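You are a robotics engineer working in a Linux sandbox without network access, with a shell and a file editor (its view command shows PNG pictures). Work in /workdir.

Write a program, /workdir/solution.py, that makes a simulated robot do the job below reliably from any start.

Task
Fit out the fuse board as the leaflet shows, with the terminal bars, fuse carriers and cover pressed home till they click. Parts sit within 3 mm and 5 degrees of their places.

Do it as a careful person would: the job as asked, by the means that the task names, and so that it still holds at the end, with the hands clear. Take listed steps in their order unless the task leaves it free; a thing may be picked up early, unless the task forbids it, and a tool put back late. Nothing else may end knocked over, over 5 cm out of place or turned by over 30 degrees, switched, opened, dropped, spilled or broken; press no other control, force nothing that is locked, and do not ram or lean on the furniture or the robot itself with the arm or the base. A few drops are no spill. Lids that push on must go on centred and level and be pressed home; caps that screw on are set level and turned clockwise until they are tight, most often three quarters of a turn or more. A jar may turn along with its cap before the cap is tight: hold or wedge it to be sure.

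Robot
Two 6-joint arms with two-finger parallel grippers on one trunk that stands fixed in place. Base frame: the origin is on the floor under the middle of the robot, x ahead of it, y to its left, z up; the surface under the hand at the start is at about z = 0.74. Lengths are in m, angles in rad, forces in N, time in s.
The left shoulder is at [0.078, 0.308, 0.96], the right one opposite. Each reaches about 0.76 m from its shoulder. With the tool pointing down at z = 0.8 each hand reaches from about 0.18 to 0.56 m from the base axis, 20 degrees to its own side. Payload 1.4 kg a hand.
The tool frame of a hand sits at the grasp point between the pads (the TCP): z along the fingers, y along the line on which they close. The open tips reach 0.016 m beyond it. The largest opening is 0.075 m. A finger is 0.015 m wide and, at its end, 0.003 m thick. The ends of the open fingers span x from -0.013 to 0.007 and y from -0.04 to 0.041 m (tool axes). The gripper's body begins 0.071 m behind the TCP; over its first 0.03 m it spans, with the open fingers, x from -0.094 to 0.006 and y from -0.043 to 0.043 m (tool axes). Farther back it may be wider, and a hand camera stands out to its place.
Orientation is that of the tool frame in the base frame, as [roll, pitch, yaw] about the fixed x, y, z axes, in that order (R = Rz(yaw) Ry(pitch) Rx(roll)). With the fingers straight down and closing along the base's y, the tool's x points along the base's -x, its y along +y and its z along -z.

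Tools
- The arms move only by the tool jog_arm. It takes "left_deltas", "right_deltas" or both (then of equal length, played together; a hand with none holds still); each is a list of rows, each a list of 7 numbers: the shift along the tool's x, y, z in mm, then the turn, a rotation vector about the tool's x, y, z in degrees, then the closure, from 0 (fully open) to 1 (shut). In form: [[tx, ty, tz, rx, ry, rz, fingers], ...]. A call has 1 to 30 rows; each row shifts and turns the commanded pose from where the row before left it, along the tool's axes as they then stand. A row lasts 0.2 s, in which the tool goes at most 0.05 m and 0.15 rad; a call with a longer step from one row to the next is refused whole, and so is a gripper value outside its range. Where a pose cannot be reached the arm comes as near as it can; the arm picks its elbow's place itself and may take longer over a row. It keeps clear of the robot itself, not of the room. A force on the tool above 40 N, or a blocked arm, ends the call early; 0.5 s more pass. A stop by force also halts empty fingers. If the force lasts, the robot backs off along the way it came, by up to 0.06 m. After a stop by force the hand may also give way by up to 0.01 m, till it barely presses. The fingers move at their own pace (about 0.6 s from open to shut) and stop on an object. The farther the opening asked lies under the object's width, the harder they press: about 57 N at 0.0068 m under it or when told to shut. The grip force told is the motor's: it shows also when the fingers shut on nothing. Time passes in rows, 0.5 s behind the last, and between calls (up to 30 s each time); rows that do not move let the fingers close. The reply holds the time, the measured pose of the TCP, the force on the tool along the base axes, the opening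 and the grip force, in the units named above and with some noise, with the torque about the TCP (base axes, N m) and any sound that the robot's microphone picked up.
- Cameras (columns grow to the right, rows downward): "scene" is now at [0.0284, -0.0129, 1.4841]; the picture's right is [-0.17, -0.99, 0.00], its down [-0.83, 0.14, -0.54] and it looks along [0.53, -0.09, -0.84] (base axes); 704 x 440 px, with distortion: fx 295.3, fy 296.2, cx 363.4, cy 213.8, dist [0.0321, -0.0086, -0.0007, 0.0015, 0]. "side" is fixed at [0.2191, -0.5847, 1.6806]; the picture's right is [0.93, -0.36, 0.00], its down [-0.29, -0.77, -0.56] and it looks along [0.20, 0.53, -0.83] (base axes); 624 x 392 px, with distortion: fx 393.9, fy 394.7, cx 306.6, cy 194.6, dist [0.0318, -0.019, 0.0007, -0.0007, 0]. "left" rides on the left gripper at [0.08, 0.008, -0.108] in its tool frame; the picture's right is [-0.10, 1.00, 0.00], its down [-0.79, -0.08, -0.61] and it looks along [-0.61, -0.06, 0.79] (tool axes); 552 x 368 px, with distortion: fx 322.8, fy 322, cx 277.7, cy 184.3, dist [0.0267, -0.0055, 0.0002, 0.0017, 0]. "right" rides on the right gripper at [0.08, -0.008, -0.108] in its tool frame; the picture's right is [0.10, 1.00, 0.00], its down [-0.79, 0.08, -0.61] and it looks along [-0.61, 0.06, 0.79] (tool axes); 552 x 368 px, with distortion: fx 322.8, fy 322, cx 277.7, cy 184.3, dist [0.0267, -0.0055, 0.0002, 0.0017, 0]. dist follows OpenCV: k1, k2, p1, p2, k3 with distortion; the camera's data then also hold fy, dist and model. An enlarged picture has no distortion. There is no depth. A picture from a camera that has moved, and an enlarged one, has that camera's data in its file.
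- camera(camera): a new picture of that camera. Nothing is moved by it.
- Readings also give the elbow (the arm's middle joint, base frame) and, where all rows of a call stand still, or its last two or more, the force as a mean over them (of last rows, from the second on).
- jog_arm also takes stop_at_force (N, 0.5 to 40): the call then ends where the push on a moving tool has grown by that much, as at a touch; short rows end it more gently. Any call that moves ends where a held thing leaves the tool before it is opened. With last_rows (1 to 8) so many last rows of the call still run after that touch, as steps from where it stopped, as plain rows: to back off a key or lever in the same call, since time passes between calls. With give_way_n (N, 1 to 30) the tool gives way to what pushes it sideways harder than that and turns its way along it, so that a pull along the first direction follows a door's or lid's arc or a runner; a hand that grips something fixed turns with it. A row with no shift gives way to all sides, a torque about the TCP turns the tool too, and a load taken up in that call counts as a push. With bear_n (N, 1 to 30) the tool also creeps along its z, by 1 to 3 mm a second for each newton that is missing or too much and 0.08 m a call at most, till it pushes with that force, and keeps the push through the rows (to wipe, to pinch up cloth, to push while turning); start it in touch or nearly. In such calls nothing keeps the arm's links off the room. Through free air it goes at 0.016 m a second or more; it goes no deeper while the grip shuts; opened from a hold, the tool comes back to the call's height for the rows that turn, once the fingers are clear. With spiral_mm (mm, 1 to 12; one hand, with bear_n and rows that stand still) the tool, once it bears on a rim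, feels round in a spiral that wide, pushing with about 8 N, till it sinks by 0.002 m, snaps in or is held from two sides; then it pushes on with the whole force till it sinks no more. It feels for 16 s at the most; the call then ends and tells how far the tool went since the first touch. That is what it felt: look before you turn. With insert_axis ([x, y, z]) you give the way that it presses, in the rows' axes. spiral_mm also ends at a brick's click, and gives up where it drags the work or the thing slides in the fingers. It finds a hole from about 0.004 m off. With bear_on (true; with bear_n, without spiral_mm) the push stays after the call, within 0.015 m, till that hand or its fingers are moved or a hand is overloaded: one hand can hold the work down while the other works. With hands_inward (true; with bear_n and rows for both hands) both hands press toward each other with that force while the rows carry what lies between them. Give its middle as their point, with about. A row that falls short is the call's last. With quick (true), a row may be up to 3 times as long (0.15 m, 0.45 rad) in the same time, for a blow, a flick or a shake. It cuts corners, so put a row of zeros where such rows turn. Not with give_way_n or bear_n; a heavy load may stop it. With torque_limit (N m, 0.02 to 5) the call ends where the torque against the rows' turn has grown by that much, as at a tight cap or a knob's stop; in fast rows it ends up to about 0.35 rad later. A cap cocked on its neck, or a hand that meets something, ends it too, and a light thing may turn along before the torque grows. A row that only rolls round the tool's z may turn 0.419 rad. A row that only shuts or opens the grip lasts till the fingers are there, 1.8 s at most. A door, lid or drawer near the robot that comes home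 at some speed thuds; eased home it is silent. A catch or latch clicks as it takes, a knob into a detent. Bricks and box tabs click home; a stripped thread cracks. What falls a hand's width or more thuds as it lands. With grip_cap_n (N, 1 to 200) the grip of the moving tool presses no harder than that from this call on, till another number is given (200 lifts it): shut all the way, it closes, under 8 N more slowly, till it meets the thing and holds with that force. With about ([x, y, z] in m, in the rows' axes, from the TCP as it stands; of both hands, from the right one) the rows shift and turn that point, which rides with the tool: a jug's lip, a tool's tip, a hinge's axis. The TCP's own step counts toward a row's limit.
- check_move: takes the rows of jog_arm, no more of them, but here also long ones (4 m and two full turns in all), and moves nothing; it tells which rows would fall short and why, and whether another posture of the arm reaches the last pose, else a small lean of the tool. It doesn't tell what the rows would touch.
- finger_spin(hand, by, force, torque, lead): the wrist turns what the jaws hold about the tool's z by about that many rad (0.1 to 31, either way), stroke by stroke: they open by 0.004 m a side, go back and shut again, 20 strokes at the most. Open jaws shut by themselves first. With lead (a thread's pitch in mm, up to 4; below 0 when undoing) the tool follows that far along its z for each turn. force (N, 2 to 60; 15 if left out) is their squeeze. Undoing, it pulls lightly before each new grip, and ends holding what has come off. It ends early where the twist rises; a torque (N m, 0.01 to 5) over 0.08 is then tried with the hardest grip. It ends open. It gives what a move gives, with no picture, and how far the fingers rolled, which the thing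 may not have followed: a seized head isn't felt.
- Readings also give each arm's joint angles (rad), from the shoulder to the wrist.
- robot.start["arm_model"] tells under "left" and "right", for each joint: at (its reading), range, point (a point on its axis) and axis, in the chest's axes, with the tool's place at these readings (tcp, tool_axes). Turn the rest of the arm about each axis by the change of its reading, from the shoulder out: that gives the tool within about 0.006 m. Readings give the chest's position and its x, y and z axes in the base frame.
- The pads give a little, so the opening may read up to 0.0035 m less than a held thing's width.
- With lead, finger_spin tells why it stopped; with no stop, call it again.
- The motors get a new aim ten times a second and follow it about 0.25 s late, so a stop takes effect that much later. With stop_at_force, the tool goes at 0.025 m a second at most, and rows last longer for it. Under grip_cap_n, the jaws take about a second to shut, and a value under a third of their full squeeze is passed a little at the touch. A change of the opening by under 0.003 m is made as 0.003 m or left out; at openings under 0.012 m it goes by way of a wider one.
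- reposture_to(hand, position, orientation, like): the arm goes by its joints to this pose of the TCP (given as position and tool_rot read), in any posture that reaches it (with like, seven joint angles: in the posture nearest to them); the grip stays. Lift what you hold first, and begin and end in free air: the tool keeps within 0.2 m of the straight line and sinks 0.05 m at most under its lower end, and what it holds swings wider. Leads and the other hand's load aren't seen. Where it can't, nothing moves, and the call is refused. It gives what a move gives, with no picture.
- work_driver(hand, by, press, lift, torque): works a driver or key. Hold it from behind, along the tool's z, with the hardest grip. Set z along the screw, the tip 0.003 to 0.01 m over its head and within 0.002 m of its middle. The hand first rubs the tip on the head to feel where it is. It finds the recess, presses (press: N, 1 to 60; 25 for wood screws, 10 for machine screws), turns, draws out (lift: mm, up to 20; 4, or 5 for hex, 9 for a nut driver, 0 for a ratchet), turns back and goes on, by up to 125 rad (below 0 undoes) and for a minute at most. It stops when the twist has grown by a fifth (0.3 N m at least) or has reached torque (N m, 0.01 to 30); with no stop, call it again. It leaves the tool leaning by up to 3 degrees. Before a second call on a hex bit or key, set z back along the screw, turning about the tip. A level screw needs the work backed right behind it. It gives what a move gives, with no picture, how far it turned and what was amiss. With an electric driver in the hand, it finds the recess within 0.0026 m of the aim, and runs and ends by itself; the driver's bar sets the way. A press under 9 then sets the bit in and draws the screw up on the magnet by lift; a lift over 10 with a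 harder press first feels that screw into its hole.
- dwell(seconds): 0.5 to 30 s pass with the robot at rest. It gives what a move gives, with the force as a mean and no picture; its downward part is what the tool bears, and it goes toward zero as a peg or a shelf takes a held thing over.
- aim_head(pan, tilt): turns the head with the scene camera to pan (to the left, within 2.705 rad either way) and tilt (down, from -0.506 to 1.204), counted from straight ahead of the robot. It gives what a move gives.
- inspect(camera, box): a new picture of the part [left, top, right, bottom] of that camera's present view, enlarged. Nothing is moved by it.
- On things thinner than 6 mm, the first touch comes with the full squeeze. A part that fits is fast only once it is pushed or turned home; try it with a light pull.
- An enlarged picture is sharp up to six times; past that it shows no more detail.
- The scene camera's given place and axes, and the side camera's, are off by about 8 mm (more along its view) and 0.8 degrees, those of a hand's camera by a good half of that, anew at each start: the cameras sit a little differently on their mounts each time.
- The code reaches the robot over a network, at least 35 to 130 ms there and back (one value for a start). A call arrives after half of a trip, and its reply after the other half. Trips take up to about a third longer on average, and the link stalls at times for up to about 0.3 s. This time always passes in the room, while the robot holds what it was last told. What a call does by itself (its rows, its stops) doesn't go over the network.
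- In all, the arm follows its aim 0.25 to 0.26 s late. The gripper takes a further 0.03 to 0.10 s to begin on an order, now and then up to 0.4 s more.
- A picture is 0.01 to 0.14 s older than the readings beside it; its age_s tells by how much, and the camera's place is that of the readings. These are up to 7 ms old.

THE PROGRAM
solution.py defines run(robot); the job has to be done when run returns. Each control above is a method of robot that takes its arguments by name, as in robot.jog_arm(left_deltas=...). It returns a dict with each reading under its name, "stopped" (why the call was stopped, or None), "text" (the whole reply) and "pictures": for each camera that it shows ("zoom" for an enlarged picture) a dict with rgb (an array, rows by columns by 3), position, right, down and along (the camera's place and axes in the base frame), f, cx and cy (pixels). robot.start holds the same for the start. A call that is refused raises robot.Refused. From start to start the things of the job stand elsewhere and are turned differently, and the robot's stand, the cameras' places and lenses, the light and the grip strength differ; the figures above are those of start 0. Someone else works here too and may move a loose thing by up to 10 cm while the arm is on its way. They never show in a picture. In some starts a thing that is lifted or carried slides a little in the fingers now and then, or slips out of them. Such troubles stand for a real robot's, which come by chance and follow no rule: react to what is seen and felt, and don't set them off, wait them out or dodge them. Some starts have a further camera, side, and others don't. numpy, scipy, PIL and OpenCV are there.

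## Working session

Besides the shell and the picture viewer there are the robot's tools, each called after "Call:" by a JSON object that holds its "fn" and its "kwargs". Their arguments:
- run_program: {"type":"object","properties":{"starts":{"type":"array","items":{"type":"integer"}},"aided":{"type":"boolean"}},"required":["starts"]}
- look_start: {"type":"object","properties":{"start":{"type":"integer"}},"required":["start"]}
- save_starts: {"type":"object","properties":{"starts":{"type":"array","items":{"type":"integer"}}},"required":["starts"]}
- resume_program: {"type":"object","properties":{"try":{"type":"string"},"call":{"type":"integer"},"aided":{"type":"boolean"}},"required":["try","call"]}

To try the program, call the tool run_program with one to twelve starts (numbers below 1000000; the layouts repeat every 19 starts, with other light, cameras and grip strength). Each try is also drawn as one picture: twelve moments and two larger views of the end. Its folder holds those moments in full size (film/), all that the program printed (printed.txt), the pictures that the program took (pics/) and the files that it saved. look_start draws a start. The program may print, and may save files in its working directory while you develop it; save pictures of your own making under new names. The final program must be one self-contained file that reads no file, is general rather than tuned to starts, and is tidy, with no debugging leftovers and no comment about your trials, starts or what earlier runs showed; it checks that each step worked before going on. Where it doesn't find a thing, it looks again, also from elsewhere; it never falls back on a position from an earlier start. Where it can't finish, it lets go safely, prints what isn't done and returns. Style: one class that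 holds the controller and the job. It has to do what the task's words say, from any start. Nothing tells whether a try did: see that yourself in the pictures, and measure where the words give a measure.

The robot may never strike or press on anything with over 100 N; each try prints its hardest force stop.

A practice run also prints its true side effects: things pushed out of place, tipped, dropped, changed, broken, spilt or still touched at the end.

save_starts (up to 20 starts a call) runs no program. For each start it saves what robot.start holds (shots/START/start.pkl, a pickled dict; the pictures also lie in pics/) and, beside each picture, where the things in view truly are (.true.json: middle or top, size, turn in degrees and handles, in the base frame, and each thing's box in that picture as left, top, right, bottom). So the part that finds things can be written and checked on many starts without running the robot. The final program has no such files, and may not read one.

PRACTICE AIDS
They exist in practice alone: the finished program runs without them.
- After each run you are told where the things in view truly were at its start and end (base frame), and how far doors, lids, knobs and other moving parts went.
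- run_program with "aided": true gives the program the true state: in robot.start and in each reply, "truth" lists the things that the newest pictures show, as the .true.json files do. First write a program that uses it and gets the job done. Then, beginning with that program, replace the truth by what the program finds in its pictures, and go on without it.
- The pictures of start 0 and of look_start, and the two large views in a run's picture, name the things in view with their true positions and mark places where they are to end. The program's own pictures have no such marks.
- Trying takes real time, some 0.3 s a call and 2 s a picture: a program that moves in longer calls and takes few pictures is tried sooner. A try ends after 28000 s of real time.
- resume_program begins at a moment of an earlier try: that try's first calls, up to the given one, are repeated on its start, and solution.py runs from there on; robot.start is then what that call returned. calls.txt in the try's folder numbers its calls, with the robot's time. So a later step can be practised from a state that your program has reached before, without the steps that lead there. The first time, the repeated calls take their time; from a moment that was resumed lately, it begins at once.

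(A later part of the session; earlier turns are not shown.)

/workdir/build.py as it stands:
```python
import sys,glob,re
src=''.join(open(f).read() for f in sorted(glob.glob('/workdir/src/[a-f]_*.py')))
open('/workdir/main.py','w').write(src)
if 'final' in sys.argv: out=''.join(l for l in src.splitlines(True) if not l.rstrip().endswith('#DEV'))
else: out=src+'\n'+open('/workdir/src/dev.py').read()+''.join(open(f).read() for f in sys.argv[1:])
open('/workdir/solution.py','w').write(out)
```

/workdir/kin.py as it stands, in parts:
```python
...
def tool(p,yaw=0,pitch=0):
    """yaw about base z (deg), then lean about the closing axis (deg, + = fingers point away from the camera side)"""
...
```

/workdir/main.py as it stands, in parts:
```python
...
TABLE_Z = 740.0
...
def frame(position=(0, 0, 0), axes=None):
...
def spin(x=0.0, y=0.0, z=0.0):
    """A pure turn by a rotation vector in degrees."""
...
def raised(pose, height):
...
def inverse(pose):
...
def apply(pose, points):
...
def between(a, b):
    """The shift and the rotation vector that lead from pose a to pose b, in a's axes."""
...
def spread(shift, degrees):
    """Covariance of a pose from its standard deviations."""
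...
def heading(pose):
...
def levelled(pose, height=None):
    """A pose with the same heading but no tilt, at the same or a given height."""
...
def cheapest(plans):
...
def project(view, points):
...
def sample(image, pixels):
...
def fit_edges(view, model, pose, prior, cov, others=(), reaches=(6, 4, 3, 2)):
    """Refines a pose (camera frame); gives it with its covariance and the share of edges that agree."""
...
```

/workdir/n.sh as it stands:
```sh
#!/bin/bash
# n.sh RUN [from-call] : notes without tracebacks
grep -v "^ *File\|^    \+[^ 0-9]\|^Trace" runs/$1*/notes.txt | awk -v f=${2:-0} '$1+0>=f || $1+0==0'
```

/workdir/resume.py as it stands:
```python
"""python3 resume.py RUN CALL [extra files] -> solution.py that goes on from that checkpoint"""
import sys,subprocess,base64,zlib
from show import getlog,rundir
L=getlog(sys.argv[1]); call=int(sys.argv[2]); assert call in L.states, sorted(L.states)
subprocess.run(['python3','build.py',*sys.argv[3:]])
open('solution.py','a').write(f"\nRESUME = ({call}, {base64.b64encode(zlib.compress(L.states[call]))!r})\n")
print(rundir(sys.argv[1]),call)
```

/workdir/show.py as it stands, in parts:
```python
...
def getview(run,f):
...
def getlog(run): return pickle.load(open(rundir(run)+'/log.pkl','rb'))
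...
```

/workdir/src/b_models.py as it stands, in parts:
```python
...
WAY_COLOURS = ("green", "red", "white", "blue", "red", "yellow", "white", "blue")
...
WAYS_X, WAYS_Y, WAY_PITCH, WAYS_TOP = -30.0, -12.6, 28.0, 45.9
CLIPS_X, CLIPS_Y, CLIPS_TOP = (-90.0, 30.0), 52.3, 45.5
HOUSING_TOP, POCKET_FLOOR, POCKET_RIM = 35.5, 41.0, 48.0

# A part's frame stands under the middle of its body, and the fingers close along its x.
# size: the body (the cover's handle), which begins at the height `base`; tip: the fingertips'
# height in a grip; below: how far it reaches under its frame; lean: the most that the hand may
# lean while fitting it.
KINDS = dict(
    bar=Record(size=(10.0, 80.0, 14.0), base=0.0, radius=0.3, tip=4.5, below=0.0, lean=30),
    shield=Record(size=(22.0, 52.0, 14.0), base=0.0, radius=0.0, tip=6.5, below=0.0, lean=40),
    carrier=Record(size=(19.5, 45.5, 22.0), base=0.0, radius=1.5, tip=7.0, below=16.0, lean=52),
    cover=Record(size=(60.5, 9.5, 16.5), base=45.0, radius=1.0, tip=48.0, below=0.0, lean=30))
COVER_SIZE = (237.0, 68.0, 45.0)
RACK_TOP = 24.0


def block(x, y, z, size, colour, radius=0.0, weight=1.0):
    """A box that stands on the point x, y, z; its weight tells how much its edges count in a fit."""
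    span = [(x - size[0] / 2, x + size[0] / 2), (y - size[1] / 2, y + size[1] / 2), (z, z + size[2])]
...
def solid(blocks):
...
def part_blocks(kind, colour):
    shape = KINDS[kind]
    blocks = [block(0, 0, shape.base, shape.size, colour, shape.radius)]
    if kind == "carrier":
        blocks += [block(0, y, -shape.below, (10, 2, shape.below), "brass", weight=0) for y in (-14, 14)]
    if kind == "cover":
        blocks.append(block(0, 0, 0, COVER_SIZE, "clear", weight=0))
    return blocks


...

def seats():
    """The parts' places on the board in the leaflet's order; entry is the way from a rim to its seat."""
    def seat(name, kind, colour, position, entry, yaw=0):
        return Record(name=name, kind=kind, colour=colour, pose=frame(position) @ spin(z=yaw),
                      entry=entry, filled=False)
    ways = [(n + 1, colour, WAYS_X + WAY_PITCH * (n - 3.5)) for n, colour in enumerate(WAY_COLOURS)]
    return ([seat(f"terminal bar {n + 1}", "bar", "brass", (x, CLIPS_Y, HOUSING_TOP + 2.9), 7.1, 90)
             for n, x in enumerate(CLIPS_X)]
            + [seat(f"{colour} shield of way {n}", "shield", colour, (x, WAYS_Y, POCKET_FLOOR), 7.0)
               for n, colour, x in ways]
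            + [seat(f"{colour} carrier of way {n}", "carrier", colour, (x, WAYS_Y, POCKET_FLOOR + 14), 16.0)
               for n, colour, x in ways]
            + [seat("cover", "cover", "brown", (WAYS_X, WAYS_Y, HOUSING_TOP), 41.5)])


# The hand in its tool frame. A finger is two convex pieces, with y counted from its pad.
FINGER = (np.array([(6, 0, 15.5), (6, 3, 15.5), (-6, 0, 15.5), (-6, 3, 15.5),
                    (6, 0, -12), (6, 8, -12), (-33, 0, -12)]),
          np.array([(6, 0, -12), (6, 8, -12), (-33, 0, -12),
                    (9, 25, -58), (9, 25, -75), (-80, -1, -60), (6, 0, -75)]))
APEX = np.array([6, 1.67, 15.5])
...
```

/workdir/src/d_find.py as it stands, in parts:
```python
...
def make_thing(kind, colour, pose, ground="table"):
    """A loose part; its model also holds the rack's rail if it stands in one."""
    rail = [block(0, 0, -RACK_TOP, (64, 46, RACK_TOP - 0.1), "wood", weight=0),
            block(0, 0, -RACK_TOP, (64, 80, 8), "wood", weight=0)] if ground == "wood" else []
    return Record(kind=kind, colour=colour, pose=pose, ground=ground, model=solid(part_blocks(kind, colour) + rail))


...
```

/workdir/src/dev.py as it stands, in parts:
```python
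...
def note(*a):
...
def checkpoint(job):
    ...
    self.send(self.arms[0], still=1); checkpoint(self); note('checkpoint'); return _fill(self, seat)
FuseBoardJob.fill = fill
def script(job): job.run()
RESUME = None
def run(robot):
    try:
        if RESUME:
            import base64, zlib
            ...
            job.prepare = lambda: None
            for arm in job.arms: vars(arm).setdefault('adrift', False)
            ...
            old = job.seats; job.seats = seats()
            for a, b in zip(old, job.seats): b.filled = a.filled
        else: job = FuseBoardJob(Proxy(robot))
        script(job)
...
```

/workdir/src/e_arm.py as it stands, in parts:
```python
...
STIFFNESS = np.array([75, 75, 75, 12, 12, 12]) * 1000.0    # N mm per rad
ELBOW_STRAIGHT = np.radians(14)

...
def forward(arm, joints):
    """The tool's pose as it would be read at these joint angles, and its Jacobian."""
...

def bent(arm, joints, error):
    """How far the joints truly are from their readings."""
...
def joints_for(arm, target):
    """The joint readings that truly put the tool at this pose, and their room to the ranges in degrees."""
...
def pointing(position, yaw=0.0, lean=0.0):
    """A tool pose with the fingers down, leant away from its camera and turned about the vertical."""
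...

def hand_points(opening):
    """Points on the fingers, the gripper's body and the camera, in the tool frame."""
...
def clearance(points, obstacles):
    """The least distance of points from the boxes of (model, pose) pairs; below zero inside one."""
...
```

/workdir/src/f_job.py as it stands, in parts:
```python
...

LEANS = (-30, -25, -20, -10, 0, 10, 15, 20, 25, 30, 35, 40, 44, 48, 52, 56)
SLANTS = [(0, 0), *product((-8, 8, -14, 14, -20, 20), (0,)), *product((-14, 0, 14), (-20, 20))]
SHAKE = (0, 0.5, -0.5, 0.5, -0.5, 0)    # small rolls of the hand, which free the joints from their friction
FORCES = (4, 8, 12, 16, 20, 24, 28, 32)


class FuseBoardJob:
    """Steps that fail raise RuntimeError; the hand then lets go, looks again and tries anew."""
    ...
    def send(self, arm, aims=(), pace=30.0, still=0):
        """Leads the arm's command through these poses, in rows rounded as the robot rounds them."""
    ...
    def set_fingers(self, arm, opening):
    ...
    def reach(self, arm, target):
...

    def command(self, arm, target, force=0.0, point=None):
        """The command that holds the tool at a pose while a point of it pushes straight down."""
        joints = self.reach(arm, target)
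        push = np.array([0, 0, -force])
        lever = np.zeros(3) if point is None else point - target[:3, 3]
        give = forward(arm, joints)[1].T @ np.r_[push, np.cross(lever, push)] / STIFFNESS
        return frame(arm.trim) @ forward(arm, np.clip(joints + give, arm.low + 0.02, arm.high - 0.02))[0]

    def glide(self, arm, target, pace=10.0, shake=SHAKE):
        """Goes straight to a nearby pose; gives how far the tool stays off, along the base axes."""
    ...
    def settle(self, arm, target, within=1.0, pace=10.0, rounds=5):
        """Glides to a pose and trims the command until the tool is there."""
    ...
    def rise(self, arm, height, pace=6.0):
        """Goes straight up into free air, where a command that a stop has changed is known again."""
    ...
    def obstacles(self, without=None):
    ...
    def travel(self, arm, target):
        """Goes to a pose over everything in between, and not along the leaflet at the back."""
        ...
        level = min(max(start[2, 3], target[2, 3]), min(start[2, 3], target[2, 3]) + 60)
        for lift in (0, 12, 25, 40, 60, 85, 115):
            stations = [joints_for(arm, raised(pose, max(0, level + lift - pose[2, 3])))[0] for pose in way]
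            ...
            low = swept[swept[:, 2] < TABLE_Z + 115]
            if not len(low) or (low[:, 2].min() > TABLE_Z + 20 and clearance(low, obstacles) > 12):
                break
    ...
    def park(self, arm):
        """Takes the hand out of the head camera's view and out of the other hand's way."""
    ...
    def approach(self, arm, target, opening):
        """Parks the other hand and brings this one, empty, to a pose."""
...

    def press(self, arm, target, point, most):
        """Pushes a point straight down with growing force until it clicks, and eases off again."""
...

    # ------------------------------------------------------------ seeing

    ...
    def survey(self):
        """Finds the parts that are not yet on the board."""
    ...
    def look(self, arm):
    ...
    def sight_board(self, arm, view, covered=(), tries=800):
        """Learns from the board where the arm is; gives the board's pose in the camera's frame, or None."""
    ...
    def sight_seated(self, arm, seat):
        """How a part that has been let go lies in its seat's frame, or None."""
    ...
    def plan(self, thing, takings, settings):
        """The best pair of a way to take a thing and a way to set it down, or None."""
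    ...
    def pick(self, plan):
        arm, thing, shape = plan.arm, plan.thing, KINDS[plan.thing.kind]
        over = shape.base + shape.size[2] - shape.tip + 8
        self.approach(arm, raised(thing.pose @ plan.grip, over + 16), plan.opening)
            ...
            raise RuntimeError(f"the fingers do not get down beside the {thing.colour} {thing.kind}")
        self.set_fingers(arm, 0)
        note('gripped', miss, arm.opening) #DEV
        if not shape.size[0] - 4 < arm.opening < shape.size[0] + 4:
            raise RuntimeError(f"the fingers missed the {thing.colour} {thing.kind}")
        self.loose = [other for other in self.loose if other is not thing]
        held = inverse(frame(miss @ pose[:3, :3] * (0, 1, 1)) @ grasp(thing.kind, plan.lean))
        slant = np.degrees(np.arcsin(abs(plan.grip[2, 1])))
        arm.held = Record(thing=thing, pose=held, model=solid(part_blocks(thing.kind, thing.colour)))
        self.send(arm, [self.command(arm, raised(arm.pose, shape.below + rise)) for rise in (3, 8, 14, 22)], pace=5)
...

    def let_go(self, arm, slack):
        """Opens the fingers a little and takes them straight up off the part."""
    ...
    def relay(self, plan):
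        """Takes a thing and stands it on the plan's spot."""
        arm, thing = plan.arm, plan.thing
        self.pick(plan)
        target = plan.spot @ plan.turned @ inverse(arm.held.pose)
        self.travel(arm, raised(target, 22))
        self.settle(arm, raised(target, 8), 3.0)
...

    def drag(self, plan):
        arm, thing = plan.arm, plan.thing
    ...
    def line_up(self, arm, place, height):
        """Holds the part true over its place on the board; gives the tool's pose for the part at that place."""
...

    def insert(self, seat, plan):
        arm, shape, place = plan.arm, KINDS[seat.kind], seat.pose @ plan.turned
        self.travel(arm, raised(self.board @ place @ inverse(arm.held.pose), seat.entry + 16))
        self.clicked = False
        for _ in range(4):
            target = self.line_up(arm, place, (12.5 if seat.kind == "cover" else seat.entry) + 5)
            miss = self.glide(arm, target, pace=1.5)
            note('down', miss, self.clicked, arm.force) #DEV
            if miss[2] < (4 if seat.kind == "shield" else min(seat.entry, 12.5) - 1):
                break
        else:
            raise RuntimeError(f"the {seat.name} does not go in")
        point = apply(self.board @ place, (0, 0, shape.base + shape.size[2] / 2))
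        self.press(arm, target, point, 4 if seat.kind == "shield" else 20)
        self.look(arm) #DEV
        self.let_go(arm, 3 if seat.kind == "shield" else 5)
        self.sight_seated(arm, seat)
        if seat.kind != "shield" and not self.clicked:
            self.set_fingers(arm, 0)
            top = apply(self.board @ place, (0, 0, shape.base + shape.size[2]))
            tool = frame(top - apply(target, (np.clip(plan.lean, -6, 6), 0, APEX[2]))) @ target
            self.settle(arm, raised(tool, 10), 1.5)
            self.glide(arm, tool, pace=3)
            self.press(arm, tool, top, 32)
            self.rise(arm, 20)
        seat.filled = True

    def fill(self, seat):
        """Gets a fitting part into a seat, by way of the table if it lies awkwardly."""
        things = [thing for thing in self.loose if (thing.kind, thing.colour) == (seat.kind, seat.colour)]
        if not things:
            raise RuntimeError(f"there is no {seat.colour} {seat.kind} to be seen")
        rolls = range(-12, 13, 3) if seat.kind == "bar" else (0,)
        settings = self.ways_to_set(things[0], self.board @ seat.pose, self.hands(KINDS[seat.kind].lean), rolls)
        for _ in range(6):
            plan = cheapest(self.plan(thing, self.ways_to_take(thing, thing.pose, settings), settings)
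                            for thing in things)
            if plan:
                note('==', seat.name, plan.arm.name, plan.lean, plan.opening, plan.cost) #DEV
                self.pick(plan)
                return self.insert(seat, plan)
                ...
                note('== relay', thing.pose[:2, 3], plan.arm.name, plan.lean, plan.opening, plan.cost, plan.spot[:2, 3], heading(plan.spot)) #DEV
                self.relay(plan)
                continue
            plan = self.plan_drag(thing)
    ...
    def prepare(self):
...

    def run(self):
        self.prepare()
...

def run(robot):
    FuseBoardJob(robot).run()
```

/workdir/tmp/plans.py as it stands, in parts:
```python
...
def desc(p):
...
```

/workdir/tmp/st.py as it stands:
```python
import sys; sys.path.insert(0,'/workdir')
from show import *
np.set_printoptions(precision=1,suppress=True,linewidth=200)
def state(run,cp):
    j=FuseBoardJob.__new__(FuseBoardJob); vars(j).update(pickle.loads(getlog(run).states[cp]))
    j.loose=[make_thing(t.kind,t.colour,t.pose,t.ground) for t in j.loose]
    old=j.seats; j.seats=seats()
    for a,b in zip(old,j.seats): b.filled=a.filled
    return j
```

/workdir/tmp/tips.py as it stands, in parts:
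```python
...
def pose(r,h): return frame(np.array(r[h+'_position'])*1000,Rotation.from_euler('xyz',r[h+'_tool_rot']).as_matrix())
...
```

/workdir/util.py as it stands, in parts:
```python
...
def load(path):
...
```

View /workdir/tmp/a.png

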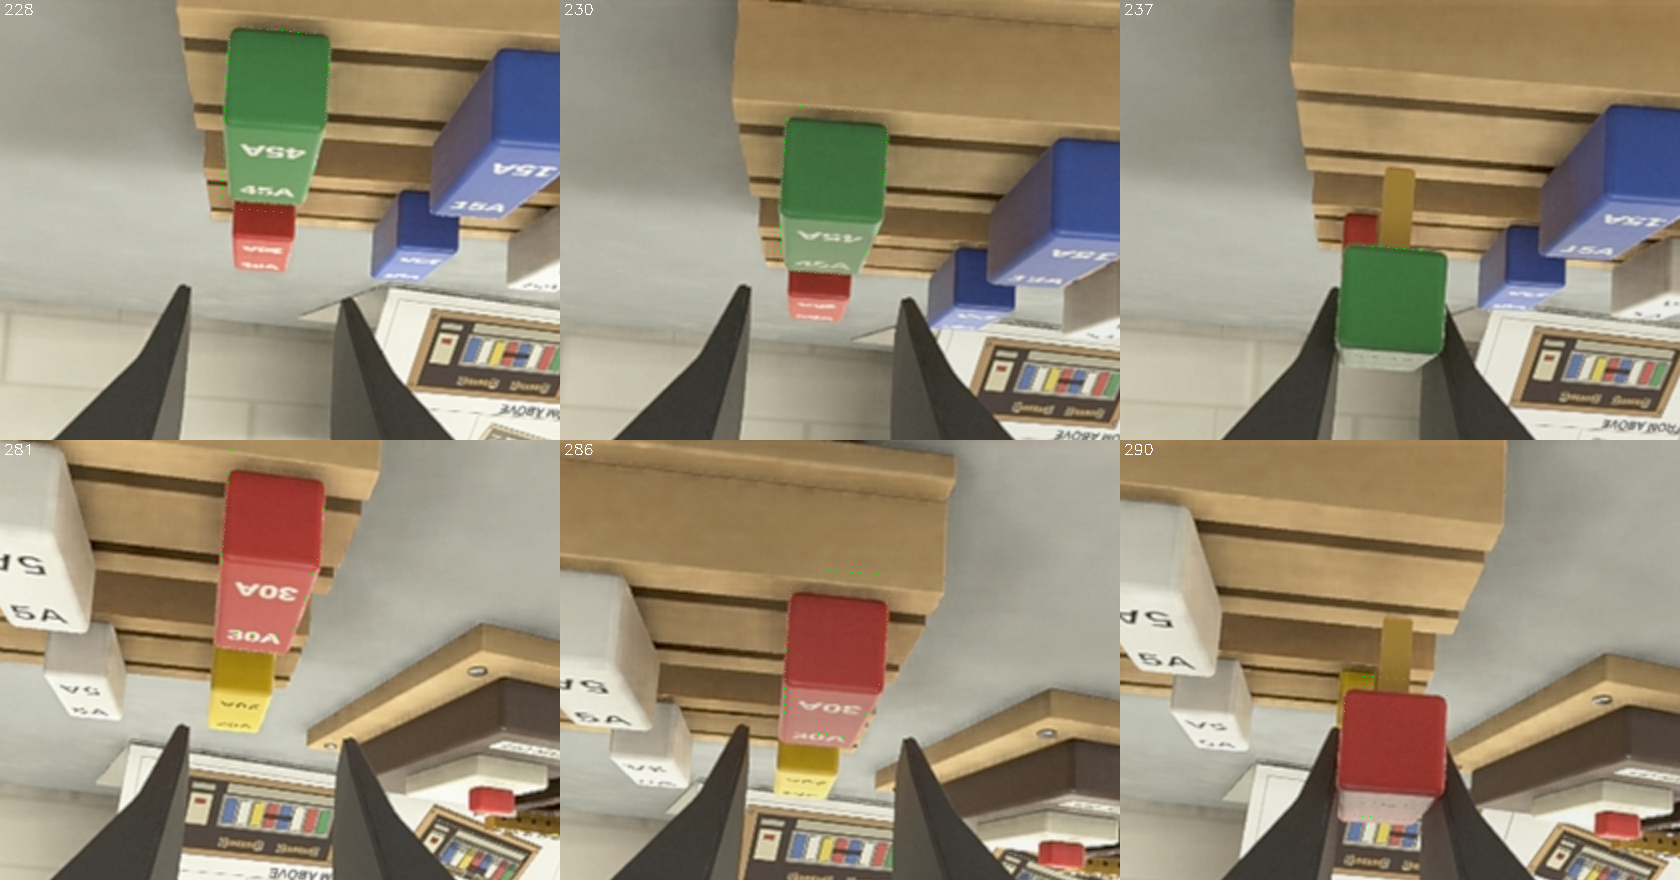

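```bash
cd /workdir; python3 - <<'E'
import json,glob
d=json.load(open(sorted(glob.glob('shots/0/pics/*scene*.true.json'))[0]))
d=d if isinstance(d,list) else d.get('things',d)
print(str(d[0])[:400]); print(str(d[-1])[:400])
E
cat > tmp/t.py <<'E'
from st import *
L=getlog('021')
fs=[f for f in L.fits if f['call'] in (228,230,237,242,244,247,249,281,286,290,295,300) and len(f['model'].span)<10]
import itertools
for h in (17,18,19,20,21,22):
  for l in (44,46):
    out=[]
    for f in fs:
        v=getview('021',f); col='green' if f['call']<270 else 'red'
        b=[block(0,0,0,(20,l,h),col,1.5)]+[block(0,y,-16,(6,2,16),'brass',weight=0) for y in (-14,14)]
        if len(f['model'].span)>3: b+=[block(0,0,-24,(64,46,23.9),'wood',weight=0)]
        m=solid(b); p=f['fit'].pose@frame((0,0,22-h))
        fit=fit_edges(v,m,p,p,spread(3,3),f['others'],reaches=(8,6,4,3,2,2))
        out.append(fit.quality)
    print(h,l,np.round(out,2).tolist(),round(np.mean(out),3))
E
python3 tmp/t.py
```

```text
{'name': 'green fuse shield', 'centre': [0.379, 0.273, 0.747], 'size': [0.022, 0.052, 0.014], 'yaw': -100.0, 'tilt': 0, 'foot_top_z': [0.74, 0.754], 'box': [228, 264, 243, 286]}
{'name': 'blue fuse carrier', 'centre': [0.496, -0.369, 0.767], 'size': [0.02, 0.046, 0.038], 'yaw': -77.0, 'tilt': 0, 'foot_top_z': [0.748, 0.786], 'box': [450, 190, 465, 207]}
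17 44 [0.55, 0.6, 0.0, 0.0, 0.0, 0.0, 0.0, 0.94, 0.87, 0.74, 0.41, 0.39] 0.375
17 46 [0.57, 0.7, 0.0, 0.0, 0.0, 0.0, 0.0, 0.92, 0.8, 0.75, 0.39, 0.39] 0.377
18 44 [0.59, 0.86, 0.0, 0.0, 0.0, 0.0, 0.0, 0.96, 0.93, 0.65, 0.41, 0.41] 0.402
18 46 [0.82, 0.82, 0.08, 0.08, 0.08, 0.0, 0.0, 0.83, 0.93, 0.67, 0.39, 0.39] 0.423
19 44 [0.81, 0.84, 0.67, 0.96, 0.96, 1.0, 0.86, 0.84, 0.96, 0.65, 0.42, 0.62] 0.798
19 46 [0.79, 0.76, 0.67, 0.92, 1.0, 0.92, 0.82, 0.82, 0.79, 0.7, 0.35, 0.67] 0.766
20 44 [0.75, 0.82, 0.67, 0.92, 1.0, 0.92, 0.86, 0.91, 0.89, 0.7, 0.94, 0.47] 0.82
20 46 [0.74, 0.86, 0.67, 0.92, 0.92, 0.88, 0.86, 0.87, 0.92, 0.7, 0.88, 0.62] 0.818
21 44 [0.75, 0.86, 0.94, 0.92, 0.88, 1.0, 0.81, 0.95, 0.96, 0.67, 0.94, 0.7] 0.863
21 46 [0.74, 0.84, 0.94, 1.0, 1.0, 1.0, 1.0, 0.69, 0.94, 0.7, 0.88, 0.62] 0.862
22 44 [0.75, 0.81, 0.94, 1.0, 1.0, 1.0, 1.0, 0.73, 0.96, 0.38, 0.94, 0.7] 0.851
22 46 [0.75, 0.81, 0.94, 1.0, 1.0, 1.0, 1.0, 0.8, 0.94, 0.42, 0.94, 0.62] 0.852
```

```bash
cd /workdir; cat > tmp/t.py <<'E'
from st import *
L=getlog('021')
f=[f for f in L.fits if f['call']==281][0]
v=getview('021',f)
# pose: refit from the prior with the edges only
b=[block(0,0,0,(20,46,22),'red',1.5),block(0,0,-24,(64,60,23.9),'wood',weight=0)]
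m=solid(b)
for start in (f['prior'],f['fit'].pose):
    fit=fit_edges(v,m,start,f['prior'],f['cov'],f['others'],reaches=(10,8,6,4,3,2,2)); print(fit.quality,between(f['prior'],fit.pose)*[1,1,1,57,57,57])
print(np.sqrt(np.diag(f['cov']))*[1,1,1,57,57,57])
fit=fit_edges(v,m,f['prior'],f['prior'],f['cov'],f['others'],reaches=(10,8,6,4,3,2,2))
cam=inverse(fit.pose)
ims=[]
for h in (0,-16):
    x,y=np.meshgrid(np.arange(-100,100,.25),np.arange(-60,140,.25)*np.sign(-cam[1,3]))
    im=sample(v.raw,project(v,apply(fit.pose,np.dstack([x,y,0*x+h]))))[...,::-1].copy()
    for k in range(0,800,40): im[k,::4]=0; im[::4,k]=0
    im[240,:]=(255,0,0); ims.append(im)
cv2.imwrite('tmp/a.png',np.hstack(ims))
E
python3 tmp/t.py
```

```text
0.6140350877192983 [-0.1 -1.3 -0.9  0.  -0.1 -0.8]
0.6140350877192983 [-0.1 -1.3 -0.9  0.  -0.1 -0.8]
[3.5 4.1 3.3 0.5 0.5 5. ]
```

View /workdir/tmp/a.png

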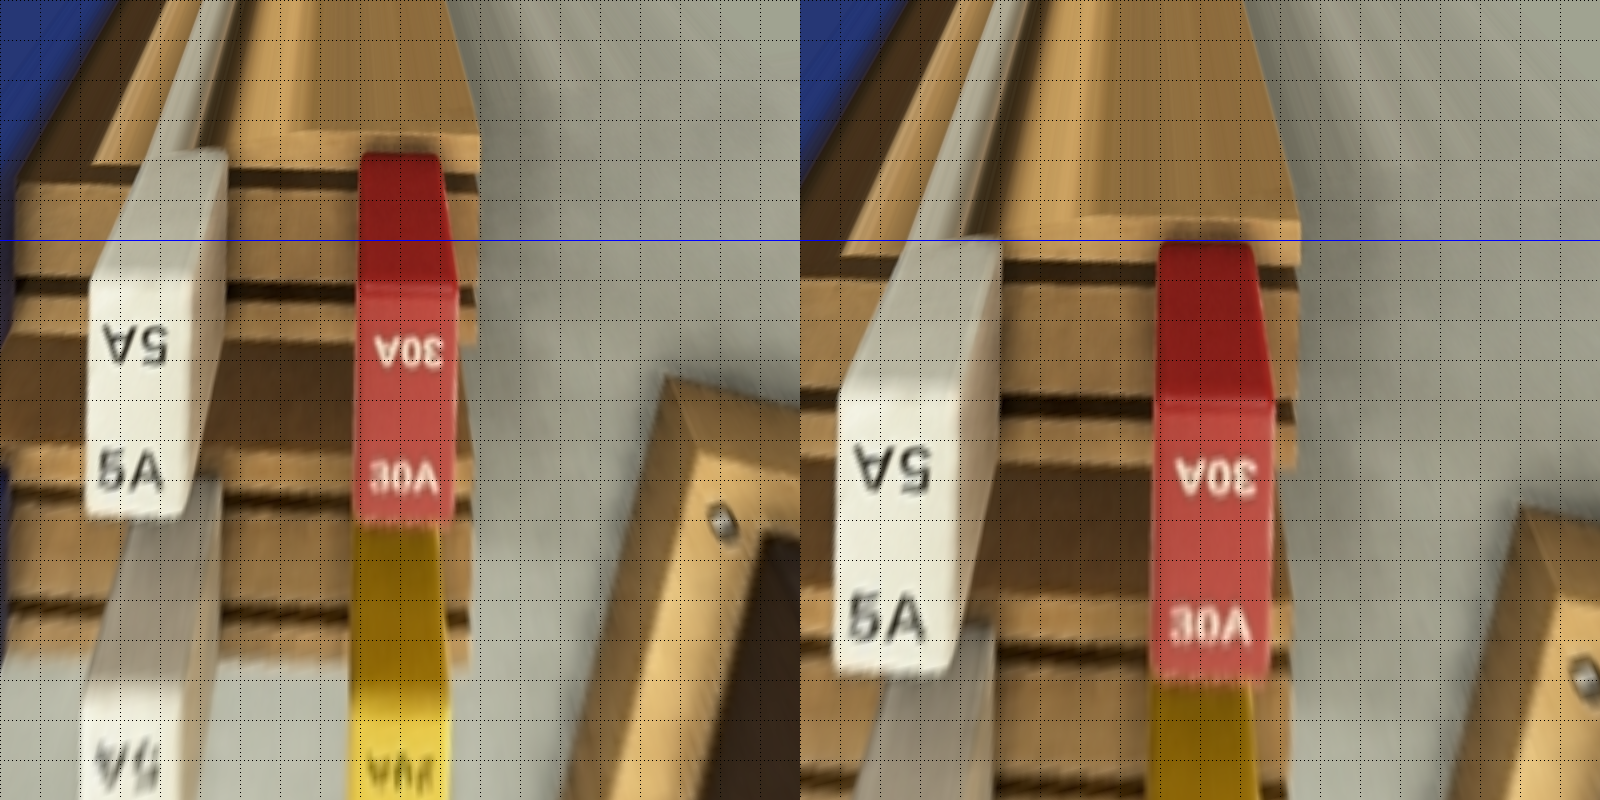

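```bash
cd /workdir; python3 - <<'E'
def rep(a,b,c=1):
    global s
    assert a in s,a
    s=s.replace(a,b,c)
def cut(a,b,new):
    global s
    i=s.index(a); j=s.index(b,i)
    s=s[:i]+new+s[j:]
p='/workdir/src/b_models.py'; s=open(p).read()
rep("HOUSING_TOP, POCKET_FLOOR, POCKET_RIM = 35.5, 41.0, 48.0","HOUSING_TOP, POCKET_FLOOR = 35.5, 41.0")
cut("# A part's frame stands","COVER_SIZE =",'''# A part's frame stands under the middle of its body, and the fingers close along its x.
# size: the body (the cover's handle), which begins at the height `base`; tip: the fingertips'
# height in a grip; below: how far it reaches under its frame; lean: the most that the hand may
# lean while fitting it; weight: in N; entry: the height over its seat at which it clears all
# rims; caught: the height under which it has surely entered.
KINDS = dict(
    bar=Record(size=(10.0, 80.0, 14.0), base=0.0, radius=0.3, tip=5.0, below=0.0,
               lean=45, weight=0.8, entry=7.0, caught=3.3),
    shield=Record(size=(22.0, 52.0, 14.0), base=0.0, radius=0.0, tip=6.5, below=0.0,
                  lean=40, weight=0.1, entry=7.0, caught=3.3),
    carrier=Record(size=(20.0, 46.0, 22.0), base=0.0, radius=1.5, tip=8.0, below=16.0,
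                   lean=52, weight=0.2, entry=16.0, caught=12.5),
    cover=Record(size=(60.5, 9.5, 16.5), base=45.0, radius=1.0, tip=48.0, below=0.0,
                 lean=30, weight=0.6, entry=41.5, caught=6.0))
''')
rep("(10, 2, shape.below)","(6, 2, shape.below)")
cut("def seats():","# The hand in its tool",'''def seats():
    """The parts' places on the board, in the leaflet's order."""
    def seat(name, kind, colour, position, yaw=0):
        return Record(name=name, kind=kind, colour=colour, pose=frame(position) @ spin(z=yaw),
                      filled=False, done=False)
    ways = [(n + 1, colour, WAYS_X + WAY_PITCH * (n - 3.5)) for n, colour in enumerate(WAY_COLOURS)]
    return ([seat(f"terminal bar {n + 1}", "bar", "brass", (x, CLIPS_Y, HOUSING_TOP + 2.9), 90)
             for n, x in enumerate(CLIPS_X)]
            + [seat(f"{colour} shield of way {n}", "shield", colour, (x, WAYS_Y, POCKET_FLOOR))
               for n, colour, x in ways]
            + [seat(f"{colour} carrier of way {n}", "carrier", colour, (x, WAYS_Y, POCKET_FLOOR + 14))
               for n, colour, x in ways]
            + [seat("cover", "cover", "brown", (WAYS_X, WAYS_Y, HOUSING_TOP))])


def top_of(kind):
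    return KINDS[kind].base + KINDS[kind].size[2]


''')
open(p,'w').write(s)

p='/workdir/src/d_find.py'; s=open(p).read()
rep("(64, 46, RACK_TOP - 0.1)","(64, 52, RACK_TOP - 0.5)")
rep("(64, 80, 8)","(64, 66, 8)")
open(p,'w').write(s)

p='/workdir/src/e_arm.py'; s=open(p).read()
rep("def bent(arm, joints, error):",'''def give(arm, joints, lever=(0, 0, 0)):
    """How far the joints' aims must lead for each newton of push straight down at this offset from the tool."""
    return forward(arm, joints)[1].T @ np.r_[0, 0, -1, np.cross(lever, (0, 0, -1))] / STIFFNESS


def bent(arm, joints, error):''')
rep("def hand_points(opening):",'''def poking(point, yaw, lean):
    """The shut hand's pose with the lowest edge of its tips on a point."""
    pose = pointing((0, 0, 0), yaw, lean)
    return frame(point - apply(pose, (np.clip(lean, -6, 6), 0, APEX[2]))) @ pose


def hand_points(opening):''')
rep("ELBOW_STRAIGHT = np.radians(14)","MOST_GIVE = np.radians(7.5)    # a joint that trails its aim by much more counts as blocked\nELBOW_STRAIGHT = np.radians(14)")
open(p,'w').write(s)

p='/workdir/src/f_job.py'; s=open(p).read()
rep("LEANS = (-30, -25,","LEANS = (-35, -30, -25,")
rep("FORCES = (4, 8, 12, 16, 20, 24, 28, 32)\n","")
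cut("    def command(self","    def glide(",'''    def command(self, arm, target, force=0.0, point=None):
        """The command that holds the tool at a pose while a point of it pushes straight down."""
        joints = self.reach(arm, target)
        weight = 0 if arm.held is None else KINDS[arm.held.thing.kind].weight
        lead = (force - weight) * give(arm, joints, (0, 0, 0) if point is None else point - target[:3, 3])
        return frame(arm.trim) @ forward(arm, np.clip(joints + lead, arm.low + 0.02, arm.high - 0.02))[0]

''')
rep("            if not len(low) or (low[:, 2].min() > TABLE_Z + 20 and clearance(low, obstacles) > 12):",
    "            if not len(low) or (low[:, 2].min() > floor and clearance(low, obstacles) > 12):")
rep("        for lift in (0, 12, 25, 40, 60, 85, 115):","        floor = TABLE_Z + (62 if len(way) > 2 else 15)\n        for lift in (0, 12, 25, 40, 55, 70, 90, 115):")
cut("    def press(self","    # ------------------------------------------------------------ seeing",'''    def bear(self, arm, target, force, point=None, pace=8.0):
        """Pushes a point straight down with a force; gives how high the tool stays over the target."""
        aim = self.command(arm, target, force, point)
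        self.send(arm, [aim @ spin(z=roll) for roll in SHAKE[-3:]], pace)
        note('bear', force, arm.force, (arm.pose - target)[:3, 3], between(target, arm.pose)[3:] * 57.3, self.clicked) #DEV
        return (arm.pose - target)[2, 3]

    def strength(self, arm, target, point):
        """The hardest push that the arm can keep up in this pose."""
        return MOST_GIVE / np.abs(give(arm, joints_for(arm, target)[0], point - target[:3, 3])).max()

    def press(self, arm, target, point, most):
        """Pushes with growing force until a click is heard."""
        for force in np.linspace(4, most, int(most / 4.5) + 1)[1:]:
            if not self.clicked:
                self.bear(arm, target, force, point)

''')
rep('''        self.set_fingers(arm, 0)
        note('gripped', miss, arm.opening) #DEV
        if not shape.size[0] - 4 < arm.opening < shape.size[0] + 4:
''','''        self.set_fingers(arm, 0)
        note('gripped', miss, arm.opening) #DEV
        if not shape.size[0] - 4 < arm.opening < shape.size[0] + 4:
            self.set_fingers(arm, max(plan.opening, arm.opening + 6))
''')
rep("        over = shape.base + shape.size[2] - shape.tip + 8","        over = top_of(thing.kind) - shape.tip + 9")
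cut("    def let_go(self","    def drag(",'''    def let_go(self, arm, target, slack):
        """Keeps the part lightly down on its place, opens the fingers a little and takes them straight up."""
        kind = arm.held.thing.kind
        self.send(arm, [self.command(arm, target, 1.2)], pace=15)
        note('eased', (arm.pose - target)[:3, 3]) #DEV
        arm.held = None
        self.set_fingers(arm, KINDS[kind].size[0] + slack)
        self.rise(arm, top_of(kind) - KINDS[kind].tip + 16, pace=4)

    def put_down(self, arm, spot):
        """Stands the held part on the table, or in the rack."""
        thing, target = arm.held.thing, spot @ inverse(arm.held.pose)
        below = KINDS[thing.kind].below
        self.travel(arm, raised(target, below + 22))
        self.settle(arm, raised(target, below + 8), 1.0 if below else 3.0)
        self.glide(arm, target, pace=2)
        self.bear(arm, target, 2)
        thing.pose = levelled(arm.pose @ arm.held.pose, thing.pose[2, 3])
        self.let_go(arm, target, 10)
        self.loose.append(thing)

''')
cut("    def insert(self","    def fill(",'''    def insert(self, seat, plan):
        """Takes the held part into its seat and, as far as the arm's posture allows, presses it home."""
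        arm, shape, place = plan.arm, KINDS[seat.kind], seat.pose @ plan.turned
        self.travel(arm, raised(self.board @ place @ inverse(arm.held.pose), shape.entry + 16))
        point = apply(self.board @ place, (0, 0, top_of(seat.kind) - shape.size[2] / 2))
        self.clicked = False
        for _ in range(4):
            target = self.line_up(arm, place, shape.entry + 6)
            self.glide(arm, target, pace=2)
            if self.bear(arm, target, 4, point) < shape.caught:
                break
        else:
            raise RuntimeError(f"the {seat.name} does not go in")
        seat.filled = True
        if seat.kind != "shield":
            self.press(arm, target, point, min(self.strength(arm, target, point), 24))
        seat.done = self.clicked
        self.look(arm) #DEV
        self.let_go(arm, target, 3 if seat.kind == "shield" else 6)
        if seat.kind == "shield":
            self.sight_seated(arm, seat)
            seat.done = True

    def push_home(self, seat):
        """Presses a part that lies in its seat with the shut fingers of the arm that can push hardest there."""
        point = apply(self.board @ seat.pose, (0, 0, top_of(seat.kind)))
        plans = []
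        for arm, yaw, lean in product(self.arms, (-30, -15, 0, 15, 30), range(0, 50, 5)):
            target = poking(point, yaw, lean)
            strain = self.strain(arm, raised(target, 4), 0, self.obstacles())
            plans.append(Record(arm=arm, target=target,
                                cost=0.3 * strain + 0.03 * abs(yaw) - self.strength(arm, target, point)))
        arm, target = cheapest(plans).arm, cheapest(plans).target
        note('== push', seat.name, arm.name, between(pointing(point), target)[3:] * 57.3, self.strength(arm, target, point)) #DEV
        self.approach(arm, raised(target, 25), 0)
        self.sight_board(arm, self.look(arm))
        self.settle(arm, raised(target, 10), 1.2)
        self.clicked = False
        self.glide(arm, target, pace=3)
        self.bear(arm, target, 4, point)
        self.press(arm, target, point, 1.1 * self.strength(arm, target, point))
        try:
            if not self.clicked:
                self.bear(arm, target, 33, point, pace=30)
            self.glide(arm, target, pace=15)
        finally:
            seat.done = self.clicked
        self.rise(arm, 25)
        if not seat.done:
            raise RuntimeError(f"the {seat.name} does not click")

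''')
rep('''rolls = range(-12, 13, 3) if''','''rolls = (0, -1.5, 1.5, -2.5, 2.5) if''')
rep('''                self.relay(plan)
''','''                self.pick(plan)
                self.put_down(plan.arm, plan.spot @ plan.turned)
''')
cut("    def run(self):","def run(robot):",'''    def recover(self):
        """Frees the hands after a mishap and looks the table over again."""
        arm = self.working
        if arm is not None:
            held = arm.held
            if held is not None and arm.opening > KINDS[held.thing.kind].size[0] - 4:
                self.rise(arm, 20)
                self.put_down(arm, held.origin)
            arm.held = None
            self.rise(arm, 30)
        self.survey()

    def persist(self, seat, task, state):
        """Works on a seat until it is in this state."""
        for attempt in range(6):
            try:
                if attempt:
                    self.recover()
                if not getattr(seat, state):
                    task(seat)
                return
            except RuntimeError as mishap:
                note('MISHAP', mishap) #DEV
                print(f"{seat.name}: {mishap}")
        raise RuntimeError(f"the {seat.name} could not be fitted")

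    def run(self):
        try:
            self.prepare()
            for kind in KINDS:
                for task, state in ((self.fill, "filled"), (self.push_home, "done")):
                    for seat in self.seats:
                        if seat.kind == kind:
                            self.persist(seat, task, state)
        except RuntimeError as mishap:
            print(f"Stopping: {mishap}.")
        for arm in self.arms:
            self.park(arm)
        missing = [seat.name for seat in self.seats if not seat.done]
        print("Not done: " + ", ".join(missing) + "." if missing else "The fuse board is fitted out.")


''')
rep("arm.held = Record(thing=thing, pose=held, model","arm.held = Record(thing=thing, pose=held, origin=pose @ plan.grip @ held,\n                          model")
open(p,'w').write(s)

p='/workdir/src/dev.py'; s=open(p).read()
rep("b.filled = a.filled","b.filled = a.filled; b.done = getattr(a, 'done', a.filled)")
rep('''FuseBoardJob.fill = fill
''','''FuseBoardJob.fill = fill
_push = FuseBoardJob.push_home
def push_home(self, seat):
    self.send(self.arms[0], still=1); checkpoint(self); note('checkpoint'); return _push(self, seat)
FuseBoardJob.push_home = push_home
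''')
open(p,'w').write(s)
p='/workdir/tmp/st.py'; s=open(p).read()
rep("b.filled=a.filled","b.filled=a.filled; b.done=getattr(a,'done',a.filled)")
open(p,'w').write(s)
E
python3 build.py; cat tmp/plans.py; grep -n "origin" src/f_job.py
```

```text
import sys; sys.path.insert(0,'/workdir')
import main; from main import *
import pickle,json,time
main.note=lambda *a:None
np.set_printoptions(precision=0,suppress=True,linewidth=200)
lay=pickle.load(open('tmp/lay.pkl','rb'))
def setup(s):
    job=FuseBoardJob(Record(start=pickle.load(open(f'shots/{s}/start.pkl','rb')))); job.board=frame((540,0,740))@spin(z=-90)
    job.loose=[make_thing(k,'brass' if k=='bar' else 'brown',levelled(p,740)) for k,p in lay[s]]
    for x in json.load(open(f'shots/{s}/pics/000_scene.true.json'))['things']:
        c,_,k=x['name'].split(); job.loose.append(make_thing(k,c,frame((*np.array(x['centre'][:2])*1000,740+24*(k=='carrier')))@spin(z=x['yaw']),'wood' if k=='carrier' else 'table'))
    return job
def desc(p):
    g=p.grip; return f'{p.arm.name[0]} lean{getattr(p,"lean",0)} roll{np.degrees(np.arcsin(abs(g[2,1]))):.0f} skew{np.degrees(np.arcsin(abs(g[1,1]))):.0f} c{p.cost:.0f}'
if __name__=='__main__':
  for s in map(int,sys.argv[1:]):
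    job=setup(s); o=[]
    def relay(p): o.append(f'relay {p.thing.pose[:2,3]} {desc(p)} to {p.spot[:2,3]} {heading(p.spot):.0f};'); p.thing.pose=p.spot; job.working=p.arm
    def drag(p): o.append(f'DRAG {p.thing.pose[:2,3]} {desc(p)} by {p.shift[:2]};'); p.thing.pose=frame(p.shift)@p.thing.pose
    def pick(p): job.loose=[t for t in job.loose if t is not p.thing]; job.working=p.arm
    def insert(seat,p): seat.filled=True; o.append(f'{p.arm.name[0]}{p.lean}/{p.cost:.0f}'+(f' r{np.degrees(np.arcsin(p.turned[2,0])):.0f}\n   ' if seat.kind=='bar' else ''))
    job.relay,job.drag,job.pick,job.insert=relay,drag,pick,insert
    t=time.time()
    for seat in job.seats:
        try: job.fill(seat)
        except RuntimeError as e: o.append(f'FAIL {e};')
    print(s,*o,f't={time.time()-t:.0f}',flush=True)
398:        arm.held = Record(thing=thing, pose=held, origin=pose @ plan.grip @ held,
549:                self.put_down(arm, held.origin)
```

```bash
cd /workdir; python3 - <<'E'
s=open('tmp/plans.py').read()
s=s.replace("""    def relay(p): o.append(f'relay {p.thing.pose[:2,3]} {desc(p)} to {p.spot[:2,3]} {heading(p.spot):.0f};'); p.thing.pose=p.spot; job.working=p.arm
""","""    def put_down(arm,spot): p=job.last; o.append(f'relay {p.thing.pose[:2,3]} {desc(p)} to {p.spot[:2,3]} {heading(p.spot):.0f};'); p.thing.pose=p.spot; job.loose.append(p.thing)
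""").replace("job.working=p.arm\n    def insert","job.working=p.arm; job.last=p\n    def insert").replace("job.relay,job.drag,job.pick,job.insert=relay,","job.put_down,job.drag,job.pick,job.insert=put_down,")
open('tmp/plans.py','w').write(s)
E
(python3 tmp/plans.py 0 1 > tmp/p1.txt & python3 tmp/plans.py 4 7 > tmp/p2.txt; wait); cat tmp/p1.txt tmp/p2.txt
```

```text
0 relay [ 641. -405.] r lean35 roll8 skew0 c85 to [ 405. -120.] 0; l44/35 r-2
    relay [ 676. -193.] r lean35 roll13 skew20 c129 to [405. -60.] 0; r44/43 r2
    l10/10 l10/14 l15/16 l15/16 l20/19 l25/21 l30/24 l35/26 r48/29 r40/26 r35/22 r30/19 r25/17 r20/14 r15/12 r15/11 relay [745. 298.] l lean52 roll0 skew0 c54 to [360. 120.] -90; l20/5 t=50
1 relay [ 640. -233.] r lean-20 roll8 skew0 c87 to [ 405. -120.] 0; l44/35 r-2
    DRAG [ 781. -262.] r lean0 roll58 skew0 c1269 by [-150.   -1.]; relay [ 631. -263.] r lean10 roll14 skew0 c100 to [405. -60.] 0; r44/43 r2
    l10/10 l10/14 l15/16 l15/16 FAIL the red shield cannot be got at; l25/8 l30/24 l35/26 r48/29 r40/26 r35/22 r30/19 r25/17 r20/14 r15/12 r15/11 l30/20 t=62
4 relay [ 667. -201.] r lean48 roll0 skew0 c74 to [405. -60.] 0; l44/36 r-2
    relay [ 687. -381.] r lean35 roll20 skew0 c129 to [ 405. -120.] 0; r44/44 r2
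    l10/10 l10/14 l15/16 l15/16 l20/19 l25/21 l35/26 l35/43 r48/29 r40/26 r35/22 r30/19 r25/17 r20/14 r15/13 r15/11 relay [775. 259.] l lean56 roll0 skew0 c72 to [360. 120.] -90; l20/5 t=55
7 relay [ 697. -200.] r lean30 roll20 skew0 c128 to [ 405. -120.] 0; l44/35 r-2
    DRAG [ 759. -348.] r lean0 roll50 skew0 c1279 by [-119.   19.]; relay [ 641. -329.] r lean10 roll14 skew0 c101 to [ 360. -120.] -90; r44/43 r2
    l10/10 l10/14 l15/16 l15/16 l20/19 l25/21 l30/24 l35/26 r48/29 r40/26 r35/22 r30/19 r25/17 r20/14 r15/13 r15/11 l25/18 t=65
```

```bash
cd /workdir; python3 resume.py 015 30
```

```text
/workdir/runs/015_start0 30
```

Call:
{"fn": "resume_program", "kwargs": {"try": "015_start0", "call": 30}}

```text
start 0: the program ran to its end; ended at 994 s after 485 calls; force stops 0; side effects: none; picture: runs/022_start0/film.png
truly, at the start (base frame, m): green fuse shield middle [0.379, 0.273, 0.747], turned -100.0 degrees; red fuse shield middle [0.566, 0.333, 0.747], turned -104.0 degrees; white fuse shield middle [0.483, 0.4, 0.747], turned -65.0 degrees; blue fuse shield middle [0.379, 0.107, 0.747], turned -64.0 degrees; red fuse shield middle [0.527, 0.279, 0.747], turned -93.0 degrees; yellow fuse shield middle [0.382, 0.206, 0.747], turned -78.0 degrees; white fuse shield middle [0.483, 0.35, 0.747], turned -84.0 degrees; blue fuse shield middle [0.524, 0.22, 0.747], turned -96.0 degrees; green fuse carrier middle [0.429, -0.437, 0.767], turned -77.0 degrees; red fuse carrier middle [0.394, -0.285, 0.767], turned -77.0 degrees; white fuse carrier middle [0.484, -0.318, 0.767], turned -77.0 degrees; blue fuse carrier middle [0.418, -0.387, 0.767], turned -77.0 degrees; red fuse carrier middle [0.507, -0.419, 0.767], turned -77.0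 degrees; yellow fuse carrier middle [0.472, -0.267, 0.767], turned -77.0 degrees; white fuse carrier middle [0.406, -0.336, 0.767], turned -77.0 degrees; blue fuse carrier middle [0.496, -0.369, 0.767], turned -77.0 degrees
truly, at the end (base frame, m): green fuse shield middle [0.528, 0.128, 0.788], turned -90.0 degrees; red fuse shield middle [0.528, 0.016, 0.788], turned -90.0 degrees; white fuse shield middle [0.528, -0.04, 0.788], turned -90.0 degrees; blue fuse shield middle [0.528, -0.068, 0.788], turned -90.0 degrees; red fuse shield middle [0.528, 0.1, 0.788], turned -90.0 degrees; yellow fuse shield middle [0.528, -0.012, 0.788], turned -90.0 degrees; white fuse shield middle [0.528, 0.072, 0.788], turned -90.0 degrees; blue fuse shield middle [0.528, 0.044, 0.788], turned -90.0 degrees; green fuse carrier middle [0.427, -0.437, 0.767], turned -76.0 degrees; red fuse carrier middle [0.394, -0.285, 0.767], turned -77.0 degrees; white fuse carrier middle [0.483, -0.318, 0.767], turned -77.0 degrees; blue fuse carrier middle [0.417, -0.386, 0.767], turned -77.0 degrees; red fuse carrier middle [0.506, -0.419, 0.767], turned -77.0 degrees; yellow fuse carrier middle [0.472, -0.267, 0.767], turned -77.0 degrees; white fuse carrier middle [0.405, -0.336, 0.767], turned -77.0 degrees; blue fuse carrier middle [0.495, -0.369, 0.767], turned -77.0 degrees
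green carrier of way 1: the right arm was stopped: stopped in row 6 (right hand): the arm was blocked; the commanded pose is now the measured one
red carrier of way 2: the fingers do not get down beside the red carrier
red carrier of way 2: the fingers do not get down beside the red carrier
red carrier of way 2: the fingers do not get down beside the red carrier
red carrier of way 2: the fingers do not get down beside the red carrier
red carrier of way 2: the fingers do not get down beside the red carrier
red carrier of way 2: the fingers do not get down beside the red carrier
Stopping: the red carrier of way 2 could not be fitted.
Not done: green carrier of way 1, red carrier of way 2, white carrier of way 3, blue carrier of way 4, red carrier of way 5, yellow carrier of way 6, white carrier of way 7, blue carrier of way 8, cover.
```

```bash
cd /workdir; ./n.sh 022 | grep "==\|MISHAP\|TEXT\|Error\|seated" | cut -c1-150
```

```text
  31    71 == relay [629.1 -409.8] right 35 24.00 82.49 [405.0 -120.0] 0.00
  53   130 == terminal bar 1 left 44 24.00 33.00
  90   203 TEXT heard: snap
  95   210 == relay [663.1 -198.3] right 35 34.00 128.39 [360.0 -120.0] 45.00
 118   274 == terminal bar 2 right -35 24.00 42.50
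 138   320 TEXT heard: snap
 143   326 == green shield of way 1 left 10 36.00 10.00
 169   371 seated 0.86 0.95 [0.3 -0.1 -0.1 -0.0 0.1 -0.1]
 170   373 == red shield of way 2 left 10 36.00 13.76
 193   405 seated 0.91 1.00 [0.1 0.2 -0.1 0.0 -0.1 0.1]
 194   407 == white shield of way 3 left 15 36.00 16.26
 219   444 seated 0.93 0.87 [-0.1 -0.0 0.0 -0.0 0.3 0.1]
 220   446 == blue shield of way 4 left 15 36.00 16.26
 243   478 seated 0.91 1.00 [-0.2 -0.2 0.1 -0.1 0.1 0.1]
 244   479 == red shield of way 5 left 20 36.00 18.76
 269   520 seated 0.92 1.00 [0.2 0.3 -0.2 0.0 0.0 -0.1]
 270   521 == yellow shield of way 6 left 25 36.00 21.26
 295   562 seated 0.91 0.98 [0.0 0.0 -0.2 0.1 0.1 -0.2]
 296   563 == white shield of way 7 left 30 36.00 23.76
 321   607 seated 0.90 1.00 [0.3 -0.1 -0.0 0.1 -0.0 -0.2]
 322   608 == blue shield of way 8 left 35 36.00 26.26
 348   649 seated 0.86 0.74 [0.0 0.1 -0.1 0.1 0.1 -0.3]
 349   651 == green carrier of way 1 right 48 34.00 29.22
 376   708 TEXT stopped in row 6 (right hand): the arm was blocked; the commanded pose is now the measured one
 376   708 MISHAP the right arm was stopped: stopped in row 6 (right hand): the arm was blocked; the commanded pose is now the measured one
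 400   761 == red carrier of way 2 right 40 34.00 29.86
 413   786 MISHAP the fingers do not get down beside the red carrier
 420   801 == red carrier of way 2 right 40 34.00 29.86
 433   826 MISHAP the fingers do not get down beside the red carrier
 440   841 == red carrier of way 2 right 40 34.00 29.86
 453   866 MISHAP the fingers do not get down beside the red carrier
 460   881 == red carrier of way 2 right 40 34.00 29.86
 473   906 MISHAP the fingers do not get down beside the red carrier
 480   921 == red carrier of way 2 right 40 34.00 29.86
 493   947 MISHAP the fingers do not get down beside the red carrier
 500   962 == red carrier of way 2 right 40 34.00 29.86
 513   988 MISHAP the fingers do not get down beside the red carrier
```

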